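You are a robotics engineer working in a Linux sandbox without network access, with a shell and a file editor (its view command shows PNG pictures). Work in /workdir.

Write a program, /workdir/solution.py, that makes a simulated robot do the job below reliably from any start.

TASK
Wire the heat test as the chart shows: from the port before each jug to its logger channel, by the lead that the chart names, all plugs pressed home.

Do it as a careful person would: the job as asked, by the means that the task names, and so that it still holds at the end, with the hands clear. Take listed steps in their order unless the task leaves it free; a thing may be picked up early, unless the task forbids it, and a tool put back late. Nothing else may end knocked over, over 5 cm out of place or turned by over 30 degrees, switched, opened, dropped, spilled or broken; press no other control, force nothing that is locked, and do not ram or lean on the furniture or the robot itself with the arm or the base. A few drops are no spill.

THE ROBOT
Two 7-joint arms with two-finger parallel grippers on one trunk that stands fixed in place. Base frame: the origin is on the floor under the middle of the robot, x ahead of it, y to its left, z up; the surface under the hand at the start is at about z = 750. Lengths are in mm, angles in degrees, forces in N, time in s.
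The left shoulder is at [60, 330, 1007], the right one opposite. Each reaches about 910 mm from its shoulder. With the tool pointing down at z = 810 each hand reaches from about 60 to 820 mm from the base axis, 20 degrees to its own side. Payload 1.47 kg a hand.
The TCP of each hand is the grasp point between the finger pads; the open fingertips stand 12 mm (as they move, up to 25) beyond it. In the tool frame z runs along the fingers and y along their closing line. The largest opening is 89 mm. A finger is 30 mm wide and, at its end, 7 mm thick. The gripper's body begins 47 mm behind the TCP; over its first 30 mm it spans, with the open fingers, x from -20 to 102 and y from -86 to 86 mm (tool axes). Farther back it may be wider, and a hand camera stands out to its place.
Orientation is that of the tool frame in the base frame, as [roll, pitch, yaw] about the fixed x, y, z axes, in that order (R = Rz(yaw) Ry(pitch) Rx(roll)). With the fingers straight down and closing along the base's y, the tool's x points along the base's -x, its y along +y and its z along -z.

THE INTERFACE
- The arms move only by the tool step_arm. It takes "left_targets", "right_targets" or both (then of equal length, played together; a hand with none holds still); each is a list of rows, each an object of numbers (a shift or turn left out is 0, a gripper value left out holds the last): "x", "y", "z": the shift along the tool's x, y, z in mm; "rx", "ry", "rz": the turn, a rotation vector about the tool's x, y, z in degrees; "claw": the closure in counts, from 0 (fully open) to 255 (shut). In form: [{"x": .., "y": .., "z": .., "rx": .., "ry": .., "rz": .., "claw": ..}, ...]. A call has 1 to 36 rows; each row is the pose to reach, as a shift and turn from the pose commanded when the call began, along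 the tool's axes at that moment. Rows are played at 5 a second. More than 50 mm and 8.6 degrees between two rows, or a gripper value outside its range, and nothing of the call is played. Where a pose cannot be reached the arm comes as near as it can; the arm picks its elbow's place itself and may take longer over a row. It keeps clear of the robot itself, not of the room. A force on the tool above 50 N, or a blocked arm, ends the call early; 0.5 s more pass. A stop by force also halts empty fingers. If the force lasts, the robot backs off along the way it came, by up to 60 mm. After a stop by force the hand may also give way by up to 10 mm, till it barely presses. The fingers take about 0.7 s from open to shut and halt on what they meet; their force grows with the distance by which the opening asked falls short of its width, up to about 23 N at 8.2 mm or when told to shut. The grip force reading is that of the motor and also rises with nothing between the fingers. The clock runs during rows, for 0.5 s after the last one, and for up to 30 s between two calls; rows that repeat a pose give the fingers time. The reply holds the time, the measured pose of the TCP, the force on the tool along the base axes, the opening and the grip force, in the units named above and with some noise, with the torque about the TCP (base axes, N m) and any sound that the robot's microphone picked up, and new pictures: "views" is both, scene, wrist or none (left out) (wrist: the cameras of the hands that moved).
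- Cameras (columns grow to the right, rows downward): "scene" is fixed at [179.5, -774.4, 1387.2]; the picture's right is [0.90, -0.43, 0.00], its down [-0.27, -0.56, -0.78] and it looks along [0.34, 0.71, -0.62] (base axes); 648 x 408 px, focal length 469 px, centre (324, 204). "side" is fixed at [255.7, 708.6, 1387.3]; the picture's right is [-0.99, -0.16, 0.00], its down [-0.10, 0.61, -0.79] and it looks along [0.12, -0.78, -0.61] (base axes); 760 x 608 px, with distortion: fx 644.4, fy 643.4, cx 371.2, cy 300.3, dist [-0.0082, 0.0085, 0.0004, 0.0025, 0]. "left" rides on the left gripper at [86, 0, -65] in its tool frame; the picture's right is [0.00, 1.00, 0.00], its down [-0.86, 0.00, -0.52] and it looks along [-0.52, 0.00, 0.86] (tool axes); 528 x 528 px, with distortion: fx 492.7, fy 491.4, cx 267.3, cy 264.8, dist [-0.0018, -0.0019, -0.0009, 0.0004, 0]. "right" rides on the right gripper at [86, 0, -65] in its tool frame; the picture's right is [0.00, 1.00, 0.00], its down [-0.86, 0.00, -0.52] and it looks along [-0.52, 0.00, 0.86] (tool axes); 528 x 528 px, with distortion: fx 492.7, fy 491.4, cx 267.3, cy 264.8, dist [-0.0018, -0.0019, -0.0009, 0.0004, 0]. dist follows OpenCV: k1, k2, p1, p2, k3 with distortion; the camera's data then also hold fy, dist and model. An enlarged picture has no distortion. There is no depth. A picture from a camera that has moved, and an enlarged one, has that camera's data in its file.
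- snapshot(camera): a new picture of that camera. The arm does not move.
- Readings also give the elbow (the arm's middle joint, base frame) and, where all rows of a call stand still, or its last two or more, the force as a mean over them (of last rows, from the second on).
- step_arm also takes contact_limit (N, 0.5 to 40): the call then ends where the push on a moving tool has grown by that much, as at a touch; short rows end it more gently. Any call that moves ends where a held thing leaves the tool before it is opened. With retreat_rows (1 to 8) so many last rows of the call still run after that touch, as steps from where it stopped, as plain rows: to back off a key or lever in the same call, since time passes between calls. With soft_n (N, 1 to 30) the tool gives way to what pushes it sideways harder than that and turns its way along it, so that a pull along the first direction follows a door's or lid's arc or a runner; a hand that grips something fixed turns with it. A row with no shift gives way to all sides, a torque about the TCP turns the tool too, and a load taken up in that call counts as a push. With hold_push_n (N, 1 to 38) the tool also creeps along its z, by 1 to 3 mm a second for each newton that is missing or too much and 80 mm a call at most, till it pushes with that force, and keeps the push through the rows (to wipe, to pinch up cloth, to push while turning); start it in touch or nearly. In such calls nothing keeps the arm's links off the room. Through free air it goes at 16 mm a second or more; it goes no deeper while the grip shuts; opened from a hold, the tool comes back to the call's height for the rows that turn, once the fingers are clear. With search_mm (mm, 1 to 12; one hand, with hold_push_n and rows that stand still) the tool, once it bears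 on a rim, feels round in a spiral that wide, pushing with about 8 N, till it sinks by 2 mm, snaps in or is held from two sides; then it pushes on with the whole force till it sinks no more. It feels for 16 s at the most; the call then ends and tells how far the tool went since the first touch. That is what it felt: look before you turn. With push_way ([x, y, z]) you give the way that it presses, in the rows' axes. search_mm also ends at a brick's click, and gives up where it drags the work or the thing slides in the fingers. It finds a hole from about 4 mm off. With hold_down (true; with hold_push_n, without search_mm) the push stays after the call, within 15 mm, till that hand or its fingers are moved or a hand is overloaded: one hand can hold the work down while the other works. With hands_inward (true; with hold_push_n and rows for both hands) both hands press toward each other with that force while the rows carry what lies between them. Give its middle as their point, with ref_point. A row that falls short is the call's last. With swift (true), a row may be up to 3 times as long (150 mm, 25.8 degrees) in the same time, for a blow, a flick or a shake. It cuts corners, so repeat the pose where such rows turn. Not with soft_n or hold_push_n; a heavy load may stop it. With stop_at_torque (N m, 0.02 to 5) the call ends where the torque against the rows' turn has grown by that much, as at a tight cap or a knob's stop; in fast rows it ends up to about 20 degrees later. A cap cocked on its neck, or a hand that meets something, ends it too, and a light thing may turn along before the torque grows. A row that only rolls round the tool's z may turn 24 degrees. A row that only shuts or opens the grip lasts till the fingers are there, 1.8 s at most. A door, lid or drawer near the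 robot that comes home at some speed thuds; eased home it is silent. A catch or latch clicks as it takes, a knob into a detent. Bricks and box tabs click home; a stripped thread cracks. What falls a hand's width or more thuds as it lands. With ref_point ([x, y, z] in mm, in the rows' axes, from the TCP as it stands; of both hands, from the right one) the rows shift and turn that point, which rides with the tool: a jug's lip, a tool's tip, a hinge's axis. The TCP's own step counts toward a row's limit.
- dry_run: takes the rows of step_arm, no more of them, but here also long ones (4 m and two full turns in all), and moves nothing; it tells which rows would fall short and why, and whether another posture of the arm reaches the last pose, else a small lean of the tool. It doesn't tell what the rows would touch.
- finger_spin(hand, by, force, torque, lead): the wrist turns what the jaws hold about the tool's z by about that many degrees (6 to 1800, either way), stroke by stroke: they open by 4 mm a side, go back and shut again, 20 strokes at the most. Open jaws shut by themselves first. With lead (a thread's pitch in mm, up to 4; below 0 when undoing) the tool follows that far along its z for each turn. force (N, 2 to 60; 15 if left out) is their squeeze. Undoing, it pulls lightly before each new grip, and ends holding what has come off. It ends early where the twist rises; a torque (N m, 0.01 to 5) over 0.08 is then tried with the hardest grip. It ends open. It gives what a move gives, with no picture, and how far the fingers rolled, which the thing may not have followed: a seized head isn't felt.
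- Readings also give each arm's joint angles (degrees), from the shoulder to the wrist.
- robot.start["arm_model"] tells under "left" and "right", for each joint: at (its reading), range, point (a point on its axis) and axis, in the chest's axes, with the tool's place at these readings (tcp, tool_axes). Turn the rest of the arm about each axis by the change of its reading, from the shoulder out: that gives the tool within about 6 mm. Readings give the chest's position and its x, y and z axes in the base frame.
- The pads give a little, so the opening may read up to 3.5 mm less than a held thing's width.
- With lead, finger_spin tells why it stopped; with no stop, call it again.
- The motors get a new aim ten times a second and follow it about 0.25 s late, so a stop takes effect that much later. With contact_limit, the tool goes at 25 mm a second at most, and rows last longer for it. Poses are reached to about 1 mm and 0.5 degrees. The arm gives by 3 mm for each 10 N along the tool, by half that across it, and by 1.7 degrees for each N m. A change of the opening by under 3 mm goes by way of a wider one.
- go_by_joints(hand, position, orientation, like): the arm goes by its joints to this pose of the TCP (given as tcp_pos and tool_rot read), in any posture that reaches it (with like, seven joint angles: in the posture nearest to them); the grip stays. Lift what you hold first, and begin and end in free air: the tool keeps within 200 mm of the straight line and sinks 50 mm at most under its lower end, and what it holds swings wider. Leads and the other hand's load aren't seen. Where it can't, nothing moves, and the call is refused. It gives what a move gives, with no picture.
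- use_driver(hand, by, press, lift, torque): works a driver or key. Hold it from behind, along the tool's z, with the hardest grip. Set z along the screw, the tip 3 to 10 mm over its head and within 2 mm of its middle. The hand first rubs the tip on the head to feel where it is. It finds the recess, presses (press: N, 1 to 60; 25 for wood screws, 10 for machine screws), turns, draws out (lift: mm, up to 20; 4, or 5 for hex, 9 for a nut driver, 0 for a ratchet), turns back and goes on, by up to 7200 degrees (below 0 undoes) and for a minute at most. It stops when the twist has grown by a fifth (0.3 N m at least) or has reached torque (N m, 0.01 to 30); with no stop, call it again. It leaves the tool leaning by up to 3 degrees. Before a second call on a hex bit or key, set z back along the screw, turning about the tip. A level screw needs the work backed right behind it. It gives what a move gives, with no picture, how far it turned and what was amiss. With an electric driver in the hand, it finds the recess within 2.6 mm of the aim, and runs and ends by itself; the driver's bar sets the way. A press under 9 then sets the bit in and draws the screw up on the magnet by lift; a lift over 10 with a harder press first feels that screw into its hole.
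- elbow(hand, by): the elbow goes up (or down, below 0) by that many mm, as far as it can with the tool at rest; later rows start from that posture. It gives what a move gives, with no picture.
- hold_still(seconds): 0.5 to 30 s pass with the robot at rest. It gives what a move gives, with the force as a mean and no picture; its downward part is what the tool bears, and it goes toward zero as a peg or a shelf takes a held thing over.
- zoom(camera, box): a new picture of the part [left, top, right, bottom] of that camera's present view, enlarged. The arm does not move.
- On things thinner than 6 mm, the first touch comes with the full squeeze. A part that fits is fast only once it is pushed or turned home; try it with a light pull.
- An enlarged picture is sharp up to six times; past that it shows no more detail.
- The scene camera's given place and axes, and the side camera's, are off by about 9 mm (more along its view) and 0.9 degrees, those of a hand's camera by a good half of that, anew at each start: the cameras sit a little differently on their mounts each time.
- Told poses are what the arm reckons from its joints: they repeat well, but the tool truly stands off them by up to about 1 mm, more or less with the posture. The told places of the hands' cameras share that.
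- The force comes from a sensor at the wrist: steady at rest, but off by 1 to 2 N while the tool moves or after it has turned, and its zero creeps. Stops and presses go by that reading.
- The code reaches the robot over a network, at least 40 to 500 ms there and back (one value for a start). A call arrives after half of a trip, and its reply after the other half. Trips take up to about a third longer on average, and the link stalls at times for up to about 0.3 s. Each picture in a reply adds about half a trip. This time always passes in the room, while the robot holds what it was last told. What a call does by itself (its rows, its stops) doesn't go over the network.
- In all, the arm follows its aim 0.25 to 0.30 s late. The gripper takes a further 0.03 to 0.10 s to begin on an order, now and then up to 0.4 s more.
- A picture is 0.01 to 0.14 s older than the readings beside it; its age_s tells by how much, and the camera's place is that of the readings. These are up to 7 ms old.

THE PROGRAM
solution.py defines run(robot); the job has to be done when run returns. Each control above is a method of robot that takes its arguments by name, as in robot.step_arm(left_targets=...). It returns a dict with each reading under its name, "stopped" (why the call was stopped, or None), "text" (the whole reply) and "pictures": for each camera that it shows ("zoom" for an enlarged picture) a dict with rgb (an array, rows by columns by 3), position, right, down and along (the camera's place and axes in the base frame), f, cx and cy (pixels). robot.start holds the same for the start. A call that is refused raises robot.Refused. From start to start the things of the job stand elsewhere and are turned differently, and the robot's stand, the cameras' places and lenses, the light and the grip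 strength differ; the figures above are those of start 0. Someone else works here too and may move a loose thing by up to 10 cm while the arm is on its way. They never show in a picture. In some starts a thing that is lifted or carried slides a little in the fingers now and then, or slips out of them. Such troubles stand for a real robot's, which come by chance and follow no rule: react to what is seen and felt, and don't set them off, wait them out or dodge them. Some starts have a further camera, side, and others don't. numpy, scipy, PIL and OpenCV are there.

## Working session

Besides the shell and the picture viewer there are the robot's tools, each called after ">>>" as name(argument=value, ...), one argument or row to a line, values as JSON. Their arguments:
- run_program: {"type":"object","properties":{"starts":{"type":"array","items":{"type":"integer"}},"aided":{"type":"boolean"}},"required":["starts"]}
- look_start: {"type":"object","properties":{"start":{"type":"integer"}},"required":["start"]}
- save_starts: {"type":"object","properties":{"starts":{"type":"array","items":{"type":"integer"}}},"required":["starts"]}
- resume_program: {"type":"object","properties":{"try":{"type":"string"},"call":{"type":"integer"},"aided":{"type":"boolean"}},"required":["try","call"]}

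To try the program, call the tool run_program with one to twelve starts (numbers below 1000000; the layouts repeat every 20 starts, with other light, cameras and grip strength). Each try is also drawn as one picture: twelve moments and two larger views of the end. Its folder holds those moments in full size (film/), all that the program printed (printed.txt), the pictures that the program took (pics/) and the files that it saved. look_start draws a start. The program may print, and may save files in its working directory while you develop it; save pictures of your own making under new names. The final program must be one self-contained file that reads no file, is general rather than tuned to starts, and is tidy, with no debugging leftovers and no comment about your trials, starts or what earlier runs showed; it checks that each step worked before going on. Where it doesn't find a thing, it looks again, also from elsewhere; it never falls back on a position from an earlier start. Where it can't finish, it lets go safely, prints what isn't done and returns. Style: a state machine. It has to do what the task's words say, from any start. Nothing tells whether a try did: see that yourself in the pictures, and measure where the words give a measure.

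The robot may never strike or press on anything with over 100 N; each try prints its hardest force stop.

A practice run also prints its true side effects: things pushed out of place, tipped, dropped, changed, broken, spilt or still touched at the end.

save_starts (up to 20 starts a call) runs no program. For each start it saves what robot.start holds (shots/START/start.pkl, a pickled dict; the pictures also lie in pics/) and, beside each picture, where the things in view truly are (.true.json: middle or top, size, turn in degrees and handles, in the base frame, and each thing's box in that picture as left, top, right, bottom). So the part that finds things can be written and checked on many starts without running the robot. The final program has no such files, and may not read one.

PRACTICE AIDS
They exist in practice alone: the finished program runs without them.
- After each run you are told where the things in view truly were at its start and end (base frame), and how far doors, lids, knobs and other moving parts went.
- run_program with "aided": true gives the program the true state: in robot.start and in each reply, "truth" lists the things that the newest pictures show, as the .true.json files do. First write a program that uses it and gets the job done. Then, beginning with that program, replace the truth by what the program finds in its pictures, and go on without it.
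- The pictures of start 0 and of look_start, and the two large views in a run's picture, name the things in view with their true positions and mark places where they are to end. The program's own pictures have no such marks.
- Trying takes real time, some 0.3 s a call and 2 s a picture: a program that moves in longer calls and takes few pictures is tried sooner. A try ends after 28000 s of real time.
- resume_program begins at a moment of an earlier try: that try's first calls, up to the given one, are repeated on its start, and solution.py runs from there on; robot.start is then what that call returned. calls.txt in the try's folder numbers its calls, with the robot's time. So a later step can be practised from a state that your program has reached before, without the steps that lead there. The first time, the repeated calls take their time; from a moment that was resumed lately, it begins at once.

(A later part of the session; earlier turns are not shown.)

```bash
cd /workdir && cat dev/x_twist.py dev/tap.py dev/mk.sh dev/ed.py dev/t.sh dev/show.py dev/x_drop.py; ls dev tries 2>/dev/null | head -150
```

```text
def main(job,tap):
    rig=job.rig; h=job.hand=CASE['hand']; job.board=job.boards[h]; done(job,*CASE['done']); k=job.socket=CASE['socket']; job.filled[k]=h; job.colour=CASE['colour']
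    job.mouth=job.mouths[k]=job.board.to_base(SOCKETS[k]+[0,-.3,-.4]); job.grasp=Grasp(); job.held=Grasp().held(job.colour)
    o=OTHER[h]; pose=camera_pose(job.mouth+20*Z,420,75*SIDE[h],50); rig.swing(o,pose); rig.move(o,pose,settle=1)
    def pic(t): tap.tag=t; rig.zoom(o); rig.look(h)
    H=sorted(job.headings()); print(np.round(H)); ends=[H[0],H[-1]][::CASE['way']]
    for n in range(3):
        job.verify(); proud=job.plug.shoulder[2]-job.mouth[2]; print('proud',proud)
        if proud<1.3: break
        job.mouth=np.r_[job.plug.shoulder[:2],job.mouth[2]]
        job.heading=ends[n%2]
        print('go',rig.move(h,*job.at_plug(STAND_OFF),opening=SNUG),rig.move(h,*job.at_plug((0,proud)),step=3,contact_limit=12)); rig.grip(h,0)
        print('pull',rig.move(h,*job.at_plug((0,20)),step=2,contact_limit=32),rig.force(h)); pic('pulled')
        path=[job.over_socket((up-PIN_LENGTH)*Z,hd) for up,hd in zip(np.linspace(18,4,12),np.linspace(ends[n%2],ends[1-n%2],12))]
        print('can',job.passable(*path,opening=15))
        print('twist',rig.move(h,*path,step=2,contact_limit=30),rig.force(h)); job.heading=ends[1-n%2]; pic('twisted')
        job.press(); job.release()
    job.verify()


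# ---- development tap: logs every call and keeps the pictures
import pickle as _pickle, time as _time, traceback as _tb
class Tap:
    def __init__(s,robot):
        s._r=robot; s.start=robot.start; s.Refused=robot.Refused; s.log=[]; s.n=0; s.tag=None; s.f=open('trace.txt','w'); s.last=robot.start; s.truth=None; s.job=None
    def __getattr__(s,name):
        fn=getattr(s._r,name)
        def call(**kw):
            s.n+=1
            h=kw.get('hand') or kw.get('camera') or ('left' if 'left_targets' in kw else 'right')
            try: r=fn(**kw)
            except s.Refused as e:
                print(s.n,name,h,'REFUSED',e,file=s.f,flush=True); raise
            opt={k:(len(v) if 'targets' in k else v) for k,v in kw.items() if k not in('hand','camera','position','orientation','like','push_way')}
            if 'left_tcp_pos' in r:
                s.last=r
                print(s.n,name,h,opt,'t',r['time'],r[h+'_tcp_pos'],r[h+'_tool_rot'],'F',r[h+'_contact_force'],'w',r[h+'_width'],'q',[round(a) for a in r[h+'_joint angles']],'e',r[h+'_ft_torque'],[t[:200] for t in r['text'].split('chest axes')[1].split('\n')[1:]] or '',file=s.f,flush=True)
            else: print(s.n,name,h,opt,r['text'][:200].replace('\n',' '),'pic',len(s.log),file=s.f,flush=True)
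            if r.get('pictures'):
                s.truth=r.get('truth')
                pics={k:{**p,'rgb':cv2.imencode('.png',np.ascontiguousarray(p['rgb']))[1]} for k,p in r['pictures'].items()}
                j=s.job; pl=lambda p:p and (p.colour,p.shoulder,p.way,p.score)
                s.log.append(dict(tag=s.tag,n=s.n,hand=h,pictures=pics,truth=r.get('truth'),reading={k:v for k,v in s.last.items() if k not in('pictures','text')},colour=j.colour,socket=j.socket,plug=pl(j.plug),held=pl(j.held),seated=set(j.seated)))
            return r
        return call
def run(robot):
    global fit_plug
    tap=Tap(robot)
    if OLD: tap.start=OLD['start']
    job=tap.job=Job(tap)
    if OLD:
        job.rig.reading=robot.hold_still(seconds=.5); job.board=Board(*OLD['board']); job.boards={h:Board(*OLD.get('boards',{}).get(h,OLD['board'])) for h in SIDE}; job.rig.space=Space(job.board); job.rig.mounts=OLD['mounts']; job.rig.gains=OLD.get('gains') or job.rig.gains
        job.wiring={'yellow':(6,1),'white':(7,4),'orange':(8,0),'purple':(9,3)}; job.lanes=dict(yellow=-230,white=-185,orange=-140,purple=-95)
    np.set_printoptions(precision=1,suppress=True,linewidth=170)
    def true(p):
        T=[(p.at(-5)-t['centre'],t['tilt']) for t in tap.truth or [] if t['name']==p.colour+' plug']
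        return 'err %s tilt %s'%min(T,key=lambda t:np.linalg.norm(t[0])) if T else ''
    fp=fit_plug
    def fit_plug(views,plug,*a,**k):
        p=fp(views,plug,*a,**k)
        if tap.tag not in('read','find') or p.score>.7: print('     fit',p.colour,job.board.from_base(p.shoulder),'head',round(np.degrees(np.arctan2(p.way[1],p.way[0]))),'tilt',round(angle_between(p.way,-Z),1),'s',round(p.score,2),'moved',p.shoulder-plug.shoulder,true(p),file=tap.f)
        return p
    seq=[]; prouds=[]
    def wrap(name):
        fn=getattr(job,name)
        def state(*a):
            tap.tag=name; seq.append(name if name!='find' else '\n'+job.colour); print('==',name,job.colour,job.hand,job.socket,job.grasp if name=='aim' and job.grasp!=Grasp() else '',file=tap.f,flush=True)
            r=fn(*a)
            if name=='align': print('     mouth',job.board.from_base(job.mouth)-SOCKETS[job.socket],'held',job.held.at(-25.),round(np.degrees(np.arctan2(job.held.way[2],job.held.way[0])),1),file=tap.f)
            if name=='verify': prouds.append('%.1f/%.2f'%(job.plug.shoulder[2]-job.mouths[job.socket][2],job.plug.score))
            after(job,tap,name)
            return r
        setattr(job,name,state)
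    names=list(Job.__dict__)
    for n in names[names.index('survey'):names.index('finish')+1]: wrap(n)
    try: main(job,tap)
    except Exception: print(_tb.format_exc())
    finally:
        print(' '.join(seq).replace('close_in plan aim pinch lift carry align enter press release verify withdraw choose','OK').replace('OK \n','OK; '),'| t',tap.last['time'],'calls',tap.n,'pics',len(tap.log),dict(job.rig.sounds),*prouds)
        _pickle.dump((tap.log,dict(board=job.board and (job.board.origin,job.board.yaw),boards={h:(b.origin,b.yaw) for h,b in job.boards.items()},mounts=job.rig.mounts,gains=job.rig.gains,start=tap.start)),open('log.pkl','wb'))
def after(job,tap,name): pass
OLD=None
def main(job,tap): job.run()
def go_on(state):
    while state: state=state()
def done(job,*sockets):
    for k in sockets: job.filled[k]='left' if k in(0,3,6,7) else 'right'; job.seated.add(k); job.mouths[k]=job.board.to_base(SOCKETS[k])
def plugs(job,tap,c): return [t['centre'] for t in tap.truth if t['name']==c+' plug']
mk () 
{ 
    ( echo "CASE=$2";
    cat dev/${3:-x_twist.py} ) > /tmp/x.py;
    python3 dev/mkres.py $1 /tmp/x.py
}
def edit(p,*pairs):
    s=open(p).read()
    for a,b in pairs:
        if isinstance(a,tuple):
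            i=s.index(a[0]); j=s.index(a[1],i); s=s[:i]+b+s[j:]
        else:
            assert s.count(a)==1,(s.count(a),a); s=s.replace(a,b)
    open(p,'w').write(s)
#!/bin/bash
dev/tr.sh runs/$1 400 | sed -E "s/ q \[[^]]*\]//; s/'contact_limit': /c/; s/stopped in row [0-9]+ \((left|right) hand\): //" | cut -c1-${2:-150}
exec(open('/workdir/dev/lib.py').read())
# show.py cols size run:idx,idx run:idx ...
ims=[]
for a in sys.argv[3:]:
    d,I=a.split(':'); log,ex=loadrun('runs/'+d)
    for i in I.split(','):
        E=[(int(i),log[int(i)])] if i.lstrip('-').isdigit() else [(k,e) for k,e in enumerate(log) if e['tag']==i]
        for k,e in E:
            im=list(e['pictures'].values())[0]['rgb'][:,:,::-1].astype(np.uint8).copy(); cv2.putText(im,f"{d[4:]} {k} {e['tag']} {e.get('colour')}",(4,18),0,.6,(0,0,255),2); ims.append(im)
mont(ims,'v/m.png',int(sys.argv[1]),int(sys.argv[2]))
import random as _rnd
_R=None; _n=Counter()
def after(job,tap,name):
    global _R
    if _R is None: _R=_rnd.Random(int(tap.start['left_tcp_pos'][0]*10+tap.start['right_tcp_pos'][1]*1000))
    rig,h=job.rig,job.hand
    if name in('lift','carry') and job.holds() and _n['d']<3 and _R.random()<(.1 if name=='lift' else .3):
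        _n['d']+=1
        if name=='carry':
            k=_R.random()
            rig.move(h,job.over_socket(45*Z+k*turn(Z,job.board.yaw)@[-70,0,10]))
        print('DROP',name,job.colour,job.socket); print('== DROP',file=tap.f)
        rig.grip(h,26); tap.hold_still(seconds=1); rig.grip(h,0)
dev:
a1.py
a2.py
base.py
boards.pkl
cal1.py
cal2.py
cal3.py
cam.py
colstat.py
e1.py
e2.py
e3.py
e4.py
e5.py
e6.py
ed.py
fing.pkl
flip.py
flip2.py
kin.py
lib.py
mk.sh
mkres.py
mont.py
poke.py
prd.py
press.py
rip.py
rips.py
sets.py
show.py
sidev.py
starts.py
swing.py
t.sh
tap.py
tilt.py
times.py
tr.sh
trapped.py
u5.py
util.py
wb.py
wb2.py
wb3.py
wb4.py
why.py
wit.py
x_comb.py
x_drop.py
x_hold.py
x_twist.py
x_zoom.py
```

```bash
cd /workdir && sed -n 280,312p parts/70_job.py; cat parts/10_geometry.py parts/30_plugs.py
```

```text
        views.append(self.rig.look(self.hand))
        across = unit(np.cross(Z, self.plug.way))
        shifts = np.array([2 * across, 2 * np.cross(ray, across), 4 * ray])
        plug = fit_plug(views, self.plug, shifts, [4 * Z, 4 * across])
        for tilt in (0, 40, 80, -40) if plug.score < 0.9 else ():
            way = turn(across, tilt) @ self.plug.way
            wide = fit_plug(views, replace(plug, shoulder=middle + 15 * way, way=way), shifts * [[1], [1], [5]],
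                            [10 * np.cross(way, across), 20 * across], stiffness=0.001)
            plug = wide if wide.score > plug.score + 0.03 else plug
        if tail_contrast(views, plug.reversed()) > tail_contrast(views, plug):
            plug = fit_plug(views, plug.reversed(), shifts, [4 * Z, 4 * across])
        if plug.score < (0.65 if LEAD_HUES[self.colour] else 0.8) or colour_of(views[-1], plug) != self.colour:
            self.mistaken.append((self.colour, self.plug.shoulder))
            return self.choose
        self.plug = self.levelled(plug) or plug
        return self.plan

    def plan(self):
        """Choose a grasp with room to pinch the plug, or at least to drag it, and bring a hand over it."""
        space, plug = self.space(on_table=True), self.plug
        leftward = plug.way[1] + self.board.from_base(plug.shoulder)[1] / 500
        failed = [grasp for colour, grasp in self.grasps if colour == self.colour]
        for lowest, grasp in itertools.product((4.5, 11), GRASPS):
            if grasp in failed or sum(other.along == grasp.along for other in failed) > 2 or any(
                    space.room(grasp.pose(plug, height), grasp.opening) < 0.1 for height in (lowest, 15, 60)):
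                continue
            self.grasp, path = grasp, [grasp.pose(plug, 60), grasp.pose(plug, 22)]
            for hand in sorted(SIDE, key=lambda hand: -SIDE[hand] * leftward):
                if self.rig.arms[hand].posture(grasp.pose(plug)) is None:
                    continue
                if hand != self.hand or not self.rig.pose(hand).near(path[0], 300, 50) or not self.passable(*path):
                    self.use(hand)
                    self.rig.swing(hand, path[0].shifted((TABLE_Z + 320 - path[0].place[2]) * Z - 30 * X))
"""Wire the heat test as its chart shows.

The hand cameras find the board (which also calibrates them), read the chart and find the plugs.
A lying plug is taken with the hand leaning 45 degrees toward its cable; leaning 45 degrees the
other way, the same grip holds it upright over its socket, where it is pressed in till it snaps.
Lengths are in mm, angles in degrees, forces in N.
"""
import itertools
from collections import Counter
from dataclasses import dataclass, replace

import cv2
import numpy as np
from scipy import ndimage
from scipy.optimize import least_squares
from scipy.spatial.transform import Rotation

X, Y, Z = np.eye(3)
SIDE = {"left": 1, "right": -1}
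OTHER = {"left": "right", "right": "left"}
TABLE_Z = 750.0
TOOL_DOWN = np.diag([-1.0, 1.0, -1.0])

# The board's frame has its origin on the table under the middle of the row of channels.
CHANNELS = np.array([[0.0, 75.0 - 30.0 * i, 55.0] for i in range(6)])
PORTS = np.array([[-28.0, y, 39.0] for y in (275.0, 165.0, -165.0, -275.0)])
SOCKETS = np.vstack([CHANNELS, PORTS])
SOCKET_RADIUS = 3.6


# ---------------------------------------------------------------- geometry and cameras

def unit(v):
    v = np.asarray(v, float)
    return v / np.linalg.norm(v, axis=-1, keepdims=True)


def turn(axis, degrees):
    return Rotation.from_rotvec(np.asarray(axis) * degrees, degrees=True).as_matrix()


def turn_between(a, b):
    """Rotation vector that takes orientation a to b, in a's axes."""
    return Rotation.from_matrix(a.T @ b).as_rotvec(degrees=True)


def angle_between(a, b):
    return float(np.degrees(np.arccos(np.clip(unit(a) @ unit(b), -1, 1))))


def sample(image, uv):
    """Interpolated values of an image at pixel places of any shape."""
    flat = np.asarray(uv, np.float32).reshape(-1, 2)
    padded = np.pad(flat, ((0, 1024 - len(flat) % 1024), (0, 0))).reshape(-1, 1024, 2)
    values = cv2.remap(image, padded, None, cv2.INTER_LINEAR, borderMode=cv2.BORDER_REPLICATE)
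    return values.reshape(-1, *image.shape[2:])[:len(flat)].reshape(*uv.shape[:-1], *image.shape[2:])


@dataclass
class Pose:
    place: np.ndarray
    axes: np.ndarray

    def shifted(self, by):
        return Pose(self.place + by, self.axes)

    def to_base(self, points):
        return np.asarray(points) @ self.axes.T + self.place

    def from_base(self, points):
        return (np.asarray(points) - self.place) @ self.axes

    def steps_to(self, goal, mm, degrees):
        shift, spin = goal.place - self.place, turn_between(self.axes, goal.axes)
        count = max(1, int(np.ceil(max(np.linalg.norm(shift) / mm, np.linalg.norm(spin) / degrees))))
        return [Pose(self.place + shift * k / count, self.axes @ turn(spin, k / count))
                for k in range(1, count + 1)]

    def row_to(self, goal):
        values = np.r_[self.from_base(goal.place), turn_between(self.axes, goal.axes)]
        return dict(zip(("x", "y", "z", "rx", "ry", "rz"), values.tolist()))

    def near(self, other, mm, degrees):
        return (np.linalg.norm(self.place - other.place) < mm
                and np.linalg.norm(turn_between(self.axes, other.axes)) < degrees)


def told_camera(picture):
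    axes = np.c_[picture["right"], picture["down"], picture["along"]]
    return Pose(np.array(picture["position"], float), Rotation.from_matrix(axes).as_matrix())


class View:
    """A hand camera's picture, with the tool's pose and the fingers' opening at that time."""

    def __init__(self, picture, hand, tool, opening):
        self.rgb = self.raw = np.ascontiguousarray(picture["rgb"], np.float32)
        self.hand, self.tool, self.opening = hand, tool, opening
        self.told = told_camera(picture)
        self.focal = np.array([picture["f"], picture.get("fy", picture["f"])], float)
        self.centre = np.array([picture["cx"], picture["cy"]], float) - 0.5
        self.distortion = np.array(picture.get("dist", np.zeros(5)), float)
        self.place, self.axes = self.told.place, self.told.axes

    def remount(self, mount):
        """Allow for the camera's shift and turn from its told place."""
        self.place = self.told.place + self.told.axes @ mount[:3]
        self.axes = self.told.axes @ turn(mount[3:], 1)

    def balance(self, gains):
        """Take out the camera's colour cast; overexposed values stay at the top."""
        channels = [np.interp(values, [0, 225 / max(gain, 1), 255], [0, 225 * min(gain, 1), 255])
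                    for values, gain in zip(cv2.split(self.raw), gains)]
        self.rgb = np.dstack(channels).astype(np.float32)

    def project(self, points):
        local = (np.asarray(points) - self.place) @ self.axes
        flat = np.clip(local[..., :2] / np.maximum(local[..., 2:], 1.0), -2, 2)
        x, y = flat[..., 0], flat[..., 1]
        k1, k2, p1, p2, k3 = self.distortion
        r2 = x * x + y * y
        gain = 1 + r2 * (k1 + r2 * (k2 + r2 * k3)) + 2 * (p1 * y + p2 * x)
        return np.stack([x * gain + p2 * r2, y * gain + p1 * r2], -1) * self.focal + self.centre

    def rays(self, uv):
        flat = (np.asarray(uv, float) - self.centre) / self.focal
        ideal = cv2.undistortPoints(flat.reshape(-1, 1, 2), np.eye(3), self.distortion)[:, 0]
        return unit(np.c_[ideal, np.ones(len(ideal))] @ self.axes.T).reshape(*flat.shape[:-1], 3)

    def inside(self, uv, margin=2):
        size = np.array(self.rgb.shape[1::-1])
        return ((uv >= margin) & (uv <= size - 1 - margin)).all(-1)

    def shows(self, points):
        """Whether all these points are in the picture and clear of the corners that open fingers hide."""
        uv = self.project(points)
        across, down = ((uv - self.centre) / self.focal).T
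        return bool((self.inside(uv) & ((abs(across) < 0.34) | (down < 0.2))).all())

    def colours(self, points):
        """The colours seen toward these points, and which of the points are in the picture."""
        uv = self.project(points)
        return sample(self.rgb, uv), self.inside(uv)


def level_grid(xs, ys, z):
    gx, gy = np.meshgrid(xs, ys, indexing="ij")
    return np.dstack([gx, gy, np.full(gx.shape, float(z))])


# ---------------------------------------------------------------- colours and plugs

# Hue and its tolerance; white has no hue.
LEAD_HUES = {"yellow": (51, 15), "orange": (22, 11), "purple": (278, 30), "white": None}
BODY_RADIUS, BODY_LENGTH, PIN_RADIUS, PIN_LENGTH = 7.5, 30.0, 3.0, 30.0


@dataclass
class Plug:
    colour: str
    shoulder: np.ndarray  # where the pin leaves the body
    way: np.ndarray       # toward the pin's tip
    score: float = 0.0

    def at(self, along):
        return self.shoulder + np.multiply.outer(along, self.way)

    def reversed(self):
        return replace(self, shoulder=self.at(-BODY_LENGTH), way=-self.way)

    def out_of(self, tool):
        """This plug, given in the tool's frame, in the base frame."""
        return replace(self, shoulder=tool.to_base(self.shoulder), way=tool.axes @ self.way)

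    def within(self, tool):
        return replace(self, shoulder=tool.from_base(self.shoulder), way=self.way @ tool.axes)


def ramp(value, low, high):
    return np.clip((value - low) / (high - low), 0, 1)


def likeness(rgb, colour, palest=0.05):
    """How much each pixel looks like a lead of this colour, 0 to 1. A hue counts from saturation palest on."""
    hsv = cv2.cvtColor(np.asarray(rgb, np.float32).reshape(-1, 1, 3), cv2.COLOR_RGB2HSV)
    hue, saturation, value = np.moveaxis(hsv.reshape(rgb.shape), -1, 0)
    if LEAD_HUES[colour] is None:
        return ramp(saturation, 0.32, 0.17) * ramp(value, 60, 190)
    middle, tolerance = LEAD_HUES[colour]
    hue = hue - 42 * np.maximum(0.7 - saturation, 0)  # glare pales a colour and raises its hue
    off = abs((hue - middle + 180) % 360 - 180) / tolerance
    return ramp(off, 1.3, 0.8) * ramp(saturation, palest, palest + 0.2) * ramp(value, 20, 60)


def outline_frames(view, shoulders, ways):
    """Per plug pose: its axis, the way across it in the picture, and the way toward the camera."""
    across = np.cross(ways, view.place - shoulders)
    across /= np.linalg.norm(across, axis=1, keepdims=True) + 1e-9
    return np.stack([ways, across, np.cross(across, ways)], 1)


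def side_edge(first, last, offset):
    return [(along, offset, 0, 0, 1, 0) for along in np.linspace(first, last, 6)]


def end_edge(along):
    return [(along, BODY_RADIUS * np.sin(a), BODY_RADIUS * np.cos(a), 1, 0, 0) for a in np.linspace(-0.9, 0.9, 6)]


def tip_edge():
    return [(PIN_LENGTH + PIN_RADIUS * (np.cos(a) - 1), PIN_RADIUS * np.sin(a), 0, np.cos(a), np.sin(a), 0)
            for a in np.linspace(-0.7, 0.7, 6)]


# The parts of a plug's outline, as points and normals in the outline frame, and their weights.
OUTLINE_POINTS = np.vstack([side_edge(-27, -3, BODY_RADIUS), side_edge(-27, -3, -BODY_RADIUS),
                            side_edge(4, 26, PIN_RADIUS), side_edge(4, 26, -PIN_RADIUS),
                            end_edge(0), end_edge(-BODY_LENGTH), tip_edge()])
OUTLINE_WEIGHTS = np.array([0.18, 0.18, 0.11, 0.11, 0.16, 0.16, 0.1])
PINLESS_WEIGHTS = np.array([0.25, 0.25, 0, 0, 0.2, 0.3, 0])
BODY_POINTS = np.array([(a, b, 5.0) for a in (-26, -19, -11, -4) for b in (-5.5, -2.0, 2.0, 5.5)])
SLEEVE_POINTS = np.array([(-34.5, 0, 3.5), (-36.5, 0, 3.0)])
CABLE_POINTS = np.array([(a, b, 1.5) for a, sway in ((-45, 3), (-65, 12)) for b in np.linspace(-sway, sway, 9)])


def surface_match(view, colour, shoulders, ways, tail=True):
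    """Per plug pose, 0 to 1: has the body the lead's colour, with dark sleeve and cable as its tail?"""
    frames = outline_frames(view, shoulders, ways)
    body, seen = view.colours(shoulders[:, None] + BODY_POINTS @ frames)
    match = (likeness(body, colour) * seen).mean(1)
    if not tail:
        return match
    sleeve, _ = view.colours(shoulders[:, None] + SLEEVE_POINTS @ frames)
    cable, _ = view.colours(shoulders[:, None] + CABLE_POINTS @ frames)
    darkness = ramp(sleeve.max(2).mean(1) / (body.max(2).mean(1) + 1), 0.9, 0.5)
    cable = ramp(likeness(cable, colour).reshape(len(ways), 2, -1).max(2), 0, 0.6)
    return match * (0.3 + 0.7 * darkness) * (0.4 + 0.6 * cable[:, 0]) * (0.6 + 0.4 * cable[:, 1])


def outline_match(view, shoulders, ways, slack, pin=True):
    """Per plug pose, 0 to 1: does the picture change across its outline, within slack mm?"""
    frames = outline_frames(view, shoulders, ways)
    slack = max(slack, 0.8 * np.linalg.norm(shoulders[0] - view.place) / view.focal[0])
    points, normals = OUTLINE_POINTS[:, :3], OUTLINE_POINTS[:, 3:]
    inner, _ = view.colours(shoulders[:, None] + (points - slack * normals) @ frames)
    outer, seen = view.colours(shoulders[:, None] + (points + slack * normals) @ frames)
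    change = np.linalg.norm(np.sqrt(outer) - np.sqrt(inner), axis=2) * seen
    parts = (change / (change + 2.0)).reshape(len(ways), len(OUTLINE_WEIGHTS), -1).mean(2)
    return np.exp(np.log(parts + 0.1) @ (OUTLINE_WEIGHTS if pin else PINLESS_WEIGHTS)) - 0.1


def fit_plug(views, plug, shifts, turns, pivot=-15.0, stiffness=0.004, tail=True, pin=True):
    """The plug's pose that matches the views best.

    The rows of shifts (mm) and turns (rotation vectors, about the axis point at pivot) are the
    ways in which it may differ from the pose given, each as long as the difference to expect.
    tail and pin tell whether these parts are in sight.
    """
    shifts, turns = np.reshape(shifts, (-1, 3)), np.reshape(turns, (-1, 3))
    random = np.random.default_rng(0)
    count = len(shifts) + len(turns)
    best = np.zeros((1, count))
    for spread, slack in zip(np.geomspace(1.0, 0.02, 9), np.geomspace(2.0, 0.3, 9)):
        tries = np.vstack([best, random.choice(best, 500) + spread * random.normal(size=(500, count))])
        ways = turn(tries[:, len(shifts):] @ turns, 1) @ plug.way
        shoulders = plug.at(pivot) + tries[:, :len(shifts)] @ shifts - pivot * ways
        scores = np.mean([0.5 * surface_match(view, plug.colour, shoulders, ways, tail)
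                          + outline_match(view, shoulders, ways, slack, pin) for view in views], 0)
        order = np.argsort(stiffness * (tries ** 2).sum(1) - scores)[:20]
        best = tries[order]
    return Plug(plug.colour, shoulders[order[0]], ways[order[0]], scores[order[0]])


def colours_on(view, plug, points):
    """The colours seen at these points of the plug's outline frame."""
    return view.colours(plug.shoulder + points @ outline_frames(view, plug.shoulder[None], plug.way[None])[0])[0]


def colour_of(view, plug, palest=0.22):
    """The lead whose colour the plug's body has in a near view; white if it has no strong hue."""
    body = colours_on(view, plug, BODY_POINTS)
    return max(LEAD_HUES, key=lambda colour: likeness(body, colour, palest).mean() if LEAD_HUES[colour] else 0.4)


def tail_contrast(views, plug):
    """How much brighter the cable is than the sleeve. A pin that is taken for them shows no such step."""
    points = level_grid(-BODY_LENGTH - np.array([5, 6.5, 8, 12.5, 14, 15.5]), np.linspace(-1.5, 1.5, 5), 2.5)
    sleeve, cable = np.transpose([colours_on(view, plug, points).max(2).reshape(2, -1).mean(1) for view in views])
    return np.log((cable + 20) / (sleeve + 20)).sum()


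def find_plugs(view, colour, spots, tilt):
    """Plugs of this colour seen on a level grid of spots, which may be tilted by about so much."""
    headings = turn(np.arange(0, 360, 10.0)[:, None] * Z, 1) @ X
    plan, seen = view.colours(spots)
    middles = spots[cv2.blur(likeness(plan, colour) * seen, (5, 5)) > 0.5]
    if len(middles) == 0:
        return []
    sleeves, _ = view.colours(middles[:, None] - 20.5 * headings + 3 * Z)
    rows, columns = np.nonzero(sleeves.max(2) < 0.82 * view.colours(middles)[0].max(1)[:, None])
    if len(rows) == 0:
        return []
    ways = headings[columns]
    shoulders = middles[rows] + ways * BODY_LENGTH / 2
    surface = surface_match(view, colour, shoulders, ways)
    keep = np.argsort(-surface)[:6000]
    scores = surface[keep] * outline_match(view, shoulders[keep], ways[keep], 2.0)
    guesses = [Plug(colour, shoulders[k], ways[k], score) for k, score in zip(keep, scores) if score > 0.15]
    return [fit_plug([view], guess, np.diag([2.5, 2.5, 0.3 * tilt]), [6 * Z, tilt * np.cross(Z, guess.way)])
            for guess in distinct(guesses, 0.0)[:6] if view.shows(guess.at([-46, -10, 30]))]


def distinct(plugs, along):
    """The best of each bunch of plugs whose axis points at along lie together."""
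    kept = []
    for plug in sorted(plugs, key=lambda p: -p.score):
        if all(np.linalg.norm(plug.at(along) - other.at(along)) > 12 for other in kept):
            kept.append(plug)
    return kept
```

```bash
cd /workdir && cat parts/20_board.py parts/40_chart.py; ls runs | tail -40; cat dev/mkres.py dev/lib.py; df -h . | tail -1
```

```text
# ---------------------------------------------------------------- the board

@dataclass
class Board:
    origin: np.ndarray
    yaw: float

    def to_base(self, points):
        return np.asarray(points, float) @ turn(Z, self.yaw).T + self.origin

    def from_base(self, points):
        return (np.asarray(points, float) - self.origin) @ turn(Z, self.yaw)


def ring_score(image, per_mm):
    """How well the edges round each pixel of a plan view make a socket's rim, up to 1."""
    smooth = cv2.GaussianBlur(image, (0, 0), 0.35 * per_mm)
    gx, gy = (cv2.Sobel(smooth, cv2.CV_32F, *way) * per_mm / 8 for way in ((1, 0), (0, 1)))
    strength = (gx * gx + gy * gy).sum(2) + 30
    reach = np.arange(-5 * per_mm, 5 * per_mm + 1) / per_mm
    spot = reach[None, :] + 1j * reach[:, None]
    ring = np.exp(-0.5 * ((abs(spot) - SOCKET_RADIUS) / 0.5) ** 2)
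    kernel = ring / ring.sum() * np.exp(2j * np.angle(spot))
    return (cv2.filter2D((gx * gx - gy * gy).sum(2) / strength, -1, kernel.real)
            + cv2.filter2D((2 * gx * gy).sum(2) / strength, -1, kernel.imag))


def find_board(views):
    """The board's rough place from the pattern of its ten sockets, or None."""
    xs, ys = np.arange(300.0, 780.0), np.arange(-650.0, 650.0)
    rims = {}
    for height in np.unique(SOCKETS[:, 2]):
        best = np.zeros((len(xs), len(ys)), np.float32)
        for view in views:
            plan, seen = view.colours(level_grid(xs, ys, TABLE_Z + height))
            best = np.maximum(best, ring_score(plan, 1) * seen)
        best = cv2.dilate(np.clip((best - 0.5) / 0.35, 0, 1), np.ones((11, 11)))
        rims[height] = cv2.GaussianBlur(best, (0, 0), 3)
    top, board = 4.0, None
    for yaw in np.arange(-24.0, 24.1, 1.0):
        total = 0
        for x, y, height in SOCKETS @ turn(Z, yaw).T:
            shift = np.array([[1, 0, -y], [0, 1, -x]])
            total = total + cv2.warpAffine(rims[round(height)], shift, (len(ys), len(xs)))
        _, score, _, (j, i) = cv2.minMaxLoc(total)
        if score > top:
            top, board = score, Board(np.array([xs[i], ys[j], TABLE_Z]), yaw)
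    return board


def find_socket(view, place, reach, needed=0.7):
    """The pixel of the socket within reach of this place, or None."""
    per_mm = 4
    span = np.arange(-(reach + 5) * per_mm, (reach + 5) * per_mm + 1) / per_mm
    grid = level_grid(place[0] + span, place[1] + span, place[2])
    plan, seen = view.colours(grid)
    whole = ndimage.minimum_filter(seen, 10 * per_mm + 1, mode="constant")
    score = ring_score(plan, per_mm) * whole
    _, top, _, (j, i) = cv2.minMaxLoc(score)
    if top < needed:
        return None
    near = np.s_[i - 5:i + 6, j - 5:j + 6]
    weight = np.maximum(score[near] - 0.95 * top, 0)
    return view.project(np.tensordot(weight, grid[near], 2) / weight.sum())


def socket_offset(view, place):
    """How far from this place, across the line of sight, the view shows the socket; zero if it doesn't."""
    uv = find_socket(view, place, 6, needed=0.5)
    if uv is None:
        return np.zeros(3)
    ray = view.rays(uv)
    return view.place + ray * ((place - view.place) @ ray) - place


# A fingertip's outline at this opening, in the tool's plane x = 15: its edges' ends as (y from the pad, z).
SURVEY_OPENING = 45.0
FINGER_EDGES = np.array([[(3.0, 21.8), (6.7, 21.8)], [(7.5, 21.0), (7.5, 7.0)],
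                         [(8.3, 5.0), (10.0, 5.0)], [(10.8, 4.0), (10.8, -6.0)]])


def finger_points(view, side, places):
    y, z = np.moveaxis(places, -1, 0)
    return view.tool.to_base(np.stack([np.full_like(y, 15.0), side * (view.opening / 2 + y), z], -1))


def find_finger(view, side, reach):
    """The pixel of the first point of a fingertip's outline, within reach of where it should be, or None."""
    span = np.linspace(-reach, reach, 61)
    shifts = np.stack(np.meshgrid(span, span), -1).reshape(-1, 1, 1, 2)
    places = np.linspace(FINGER_EDGES[:, 0], FINGER_EDGES[:, 1], 6) + shifts
    outward = unit(FINGER_EDGES[:, 1] - FINGER_EDGES[:, 0]) @ [[0, 0.45], [-0.45, 0]]
    inner, outer = (view.colours(finger_points(view, side, places + way))[0].max(-1) for way in (-outward, outward))
    scores = np.sqrt(np.maximum((outer - inner) / (outer + inner + 20), 0).mean(1)).mean(1)
    if scores.max() < 0.3:
        return None
    return view.project(finger_points(view, side, places[scores.argmax(), 0, 0]))


def fit_camera(views):
    """The board's place and the camera's mount, from the sockets and fingertips in one hand's views, or None."""
    def unpack(p):
        for view in views:
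            view.remount(p[4:])
        return Board(p[:3], p[3]), p[4:]

    def misses(p):
        places = unpack(p)[0].to_base(SOCKETS)
        sightings = [(view, places[k], uv) for view, k, uv in sockets] + fingers
        return np.reshape([(view.project(place) - uv) / view.focal * np.linalg.norm(place - view.place)
                           for view, place, uv in sightings], (-1, 2))

    board = find_board(views)
    if board is None:
        return None
    start = fit = np.r_[board.origin, board.yaw, np.zeros(6)]
    spread = np.array([50, 50, 1, 10, 4, 4, 6, 0.5, 0.5, 0.5])
    for reach in (14, 14, 6, 3):
        places = unpack(fit)[0].to_base(SOCKETS)
        sockets = [(view, k, uv) for view in views for k, place in enumerate(places)
                   if (uv := find_socket(view, place, reach)) is not None]
        fingers = [(view, finger_points(view, side, FINGER_EDGES[0, 0]), uv) for view in views for side in (1, -1)
                   if abs(view.opening - SURVEY_OPENING) < 3 and (uv := find_finger(view, side, reach)) is not None]
        fit = least_squares(lambda p: np.r_[misses(p).ravel(), 0.6 * (p - start) / spread],
                            fit, loss="soft_l1", f_scale=0.7).x
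    fitting = np.linalg.norm(misses(fit), axis=1) < 2
    return unpack(fit) if fitting[:len(sockets)].sum() >= 12 and fitting[len(sockets):].sum() >= 4 else None


PLATE_TINT = np.array([0.88, 1.0, 1.15])


def colour_gains(views, board):
    """The gains with which the board's plate has its usual blue-grey in one hand's views."""
    ys = SIDE[views[0].hand] * np.r_[100:140:4, 192:250:4]
    samples = [view.colours(board.to_base(level_grid(np.arange(-50.0, 20.0, 4.0), ys, 9))) for view in views]
    colours = np.vstack([rgb[seen & (rgb.max(2) < 248) & (rgb.min(2) > 40)] for rgb, seen in samples] + [PLATE_TINT])
    return PLATE_TINT / np.median(colours / colours[:, 1:2], 0)


# ---------------------------------------------------------------- the chart

CHART_LEAN = 30.0
RULE_HEIGHTS = 277.0 - 44.7 * np.arange(4)  # of the ruled line over each row
RULE_END, JUG_COLUMN, LEAD_COLUMN, CHANNEL_COLUMN = 197.0, -176.0, -28.0, 152.0


@dataclass
class Chart:
    board: Board
    ahead: float
    yaw: float
    right: float = 0.0

    def picture(self, view, across, heights):
        """The chart's face, upright, at these places to the right of its middle and over the table."""
        across, heights = np.meshgrid(across + self.right, heights)
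        face = np.dstack([(heights - 176) * np.tan(np.radians(CHART_LEAN)), -across, heights])
        return view.colours(self.board.to_base(face @ turn(Z, self.yaw).T + self.ahead * X))[0]


def find_chart(view, board):
    """The chart behind the board, from its ruled lines, or None."""
    across = np.arange(-420.0, 480.0, 3.0)
    window = np.arange(-150.0, RULE_END + 45, 3.0)
    pattern = np.sign(RULE_END - window) / len(window)
    heights = np.add.outer(RULE_HEIGHTS, (-3.5, 0, 3.5)).ravel()
    top, chart = 0.35, None
    for ahead, yaw in itertools.product(np.arange(240.0, 460.0, 3.0), np.arange(-24.0, 24.1, 1.0)):
        grey = Chart(board, ahead, yaw).picture(view, across, heights).mean(2)
        ruled = ramp(np.minimum(grey[::3], grey[2::3]) / (grey[1::3] + 1), 1.01, 1.06).mean(0)
        scores = np.correlate(2 * ruled - 1, pattern)
        if scores.max() > top:
            top, chart = scores.max(), Chart(board, ahead, yaw, across[scores.argmax()] - window[0])
    return chart


def glyph(picture):
    """The shape of the largest dark mark in a picture, as a vector whose products are correlations."""
    grey = picture.mean(2)
    ink = ramp(grey, np.percentile(grey, 75) + 1, np.percentile(grey, 3))
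    marks, count = ndimage.label(ink > 0.5)
    largest = np.argmax(ndimage.sum_labels(ink, marks, range(1, count + 1)))
    shape = cv2.resize(ink[ndimage.find_objects(marks)[largest]], (12, 20), interpolation=cv2.INTER_AREA)
    return unit(shape.ravel() - shape.mean() + 1e-9)


def channel_labels(views, boards):
    """For each view that shows them all, the glyphs printed before the six channels."""
    grids = [level_grid(x - np.arange(10, 43, 0.5), y - np.arange(-13, 13, 0.5), z) for x, y, z in CHANNELS]
    samples = [view.colours(boards[view.hand].to_base(grids)) for view in views]
    return [[glyph(label) for label in labels] for labels, seen in samples if seen.all()]


def port_colours(views, boards):
    """The colour of each port, which is that of its jug, or None if one isn't seen."""
    ring = turn(np.arange(0, 360, 20.0)[:, None] * Z, 1) @ (9 * X)
    seen = [[view.colours(boards[view.hand].to_base(port + ring))[0] for view in views
             if find_socket(view, boards[view.hand].to_base(port), 3) is not None] for port in PORTS]
    return np.array([np.median(np.vstack(colours), 0) for colours in seen]) if all(seen) else None


def tint(rgb):
    """Colours in terms that depend little on the light."""
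    logs = np.log(rgb + 25)
    return logs - 0.6 * logs.mean(-1, keepdims=True)


def best_match(matches, needed):
    """For each row another column, so that they match best; None if that is poor or not clear."""
    rows, columns = np.shape(matches)
    ranked = sorted((np.array(matches)[range(rows), choice].mean(), choice)
                    for choice in itertools.permutations(range(columns), rows))
    return ranked[-1][1] if ranked[-1][0] > max(needed, ranked[-2][0] + 0.03) else None


def read_chart(view, board, labels, ports):
    """For each lead's colour its port and channel as indices of SOCKETS, or None if in doubt."""
    chart = find_chart(view, board)
    if chart is None:
        return None
    jugs, leads, channels = [], [], []
    for middle in RULE_HEIGHTS - 22.5:
        cell = chart.picture(view, CHANNEL_COLUMN + np.arange(-30, 30, 0.5), middle - np.arange(-19, 19, 0.5))
        channels.append((np.array(labels) @ glyph(cell)).max(0))
        jug, lead = (np.median(chart.picture(view, column + np.arange(-9, 10), middle + np.arange(-3, 4)), (0, 1))
                     * 215 / np.median(cell + 1, (0, 1)) for column in (JUG_COLUMN, LEAD_COLUMN))
        jugs.append(1 - np.linalg.norm(tint(ports) - tint(jug), axis=1))
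        leads.append([likeness(lead, colour) for colour in LEAD_HUES])
    columns = [best_match(leads, 0.8), best_match(jugs, 0.55), best_match(channels, 0.88)]
    if None in columns:
        return None
    return {list(LEAD_HUES)[lead]: (len(CHANNELS) + jug, channel) for lead, jug, channel in zip(*columns)}


020_start35
020_start39
021_start27
021_start32
021_start43
023_start41
023_start45
023_start47
023_start48
023_start49
023_start52
023_start55
023_start56
023_start57
023_start58
024_start48
025_start31
025_start41
025_start45
025_start48
025_start52
025_start56
026_start41
026_start45
026_start47
026_start51
026_start52
026_start57
027_start100
027_start102
027_start103
027_start104
027_start106
027_start109
027_start110
027_start111
027_start113
027_start114
028_start113
029_start111
# mkres.py run xfile : builds a resume solution
import sys,pickle,base64,glob,zlib
log,ex=pickle.load(open('runs/'+sys.argv[1]+'/log.pkl','rb'))
st={k:v for k,v in ex['start'].items() if k not in('truth',)}
st['pictures']={h:{k:v for k,v in st['pictures'][h].items() if k!='rgb'}|{'rgb':__import__('numpy').zeros((528,528,3),'uint8')} for h in('left','right')}
blob=base64.b64encode(zlib.compress(pickle.dumps(dict(start=st,board=ex['board'],boards=ex.get('boards',{}),mounts=ex['mounts'],gains=ex.get('gains')))))
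src=''.join(open(f).read() for f in sorted(glob.glob('parts/*.py'))+['dev/tap.py'])
src+=f"\nimport base64,zlib\nOLD=_pickle.loads(zlib.decompress(base64.b64decode({blob!r})))\n"+open(sys.argv[2]).read()
open('solution.py','w').write(src)
import glob,pickle,time,sys,json,re,os
exec(''.join(open(f).read() for f in sorted(glob.glob('/workdir/parts/*.py'))))
sys.path.insert(0,'/workdir/dev')
from mont import mont
np.set_printoptions(precision=1,suppress=True,linewidth=170)
def loadrun(d):
    log,extra=pickle.load(open(d+'/log.pkl','rb'))
    st=extra.get('start') or pickle.load(open('/workdir/shots/%s/start.pkl'%re.search(r'start(\d+)',d)[1],'rb'))
    class R: start=st
    rig=Rig(R); rig.mounts=extra.get('mounts') or rig.mounts
    extra['views0']=[rig.view(h,st['pictures'][h]) for h in SIDE if 'rgb' in st['pictures'][h]]; extra['rig']=rig
    for e in log:
        for k,p in e['pictures'].items():
            p['rgb']=cv2.imdecode(p['rgb'],1)
            h=k if k in SIDE else e['hand']
            if h not in SIDE: continue
            rig.reading=e['reading']; e['view']=rig.view(h,p)
    S=[e['view'] for e in log if e['tag']=='survey' and 'view' in e]
    if extra.get('gains') or S and extra.get('board'):
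        rig.gains=extra['gains']=extra.get('gains') or {h:colour_gains([v for v in S if v.hand==h],Board(*extra['board'])) for h in SIDE}
        for e in log:
            if 'view' in e: rig.correct(e['view'])
    return log,extra
def draw(view,plugs,im=None,scale=1):
    if im is None: im=cv2.resize(view.rgb[:,:,::-1].astype(np.uint8),None,fx=scale,fy=scale,interpolation=cv2.INTER_CUBIC)
    for p in plugs:
        uv=view.project(p.shoulder+OUTLINE_POINTS[:,:3]@outline_frames(view,p.shoulder[None],p.way[None])[0])
        for u in (uv+.5)*scale-.5: cv2.circle(im,(int(u[0]*16),int(u[1]*16)),16,(255,255,0),-1,cv2.LINE_AA,4)
    return im
/dev/vda        252G  7.0G   75G   9% /
```

```bash
cd /workdir && python3 dev/show.py 4 440 "028_start113:verify,pulled,twisted" && grep -n "== verify" -A2 runs/027_start111/trace.txt | tail -12 | cut -c1-200
```

```text
--
634:== verify yellow right 1 
635-384 snapshot right {} taken pic 58
636-     fit yellow [-0.3 44.7 57.4] head -90 tilt 0.1 s 1.13 moved [ 0.1 -0.3  0.1] 
--
645:== verify yellow right 1 
646-391 snapshot right {} taken pic 59
647-     fit yellow [ 0.4 45.2 56.8] head 90 tilt 0.1 s 1.06 moved [ 0.9  0.2 -0.6] 
--
674:== verify yellow right 1 
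675-415 snapshot right {} taken pic 60
676-     fit yellow [ 0.6 44.9 56.2] head 90 tilt 0.1 s 1.05 moved [ 1.  -0.2 -1.2] 
```

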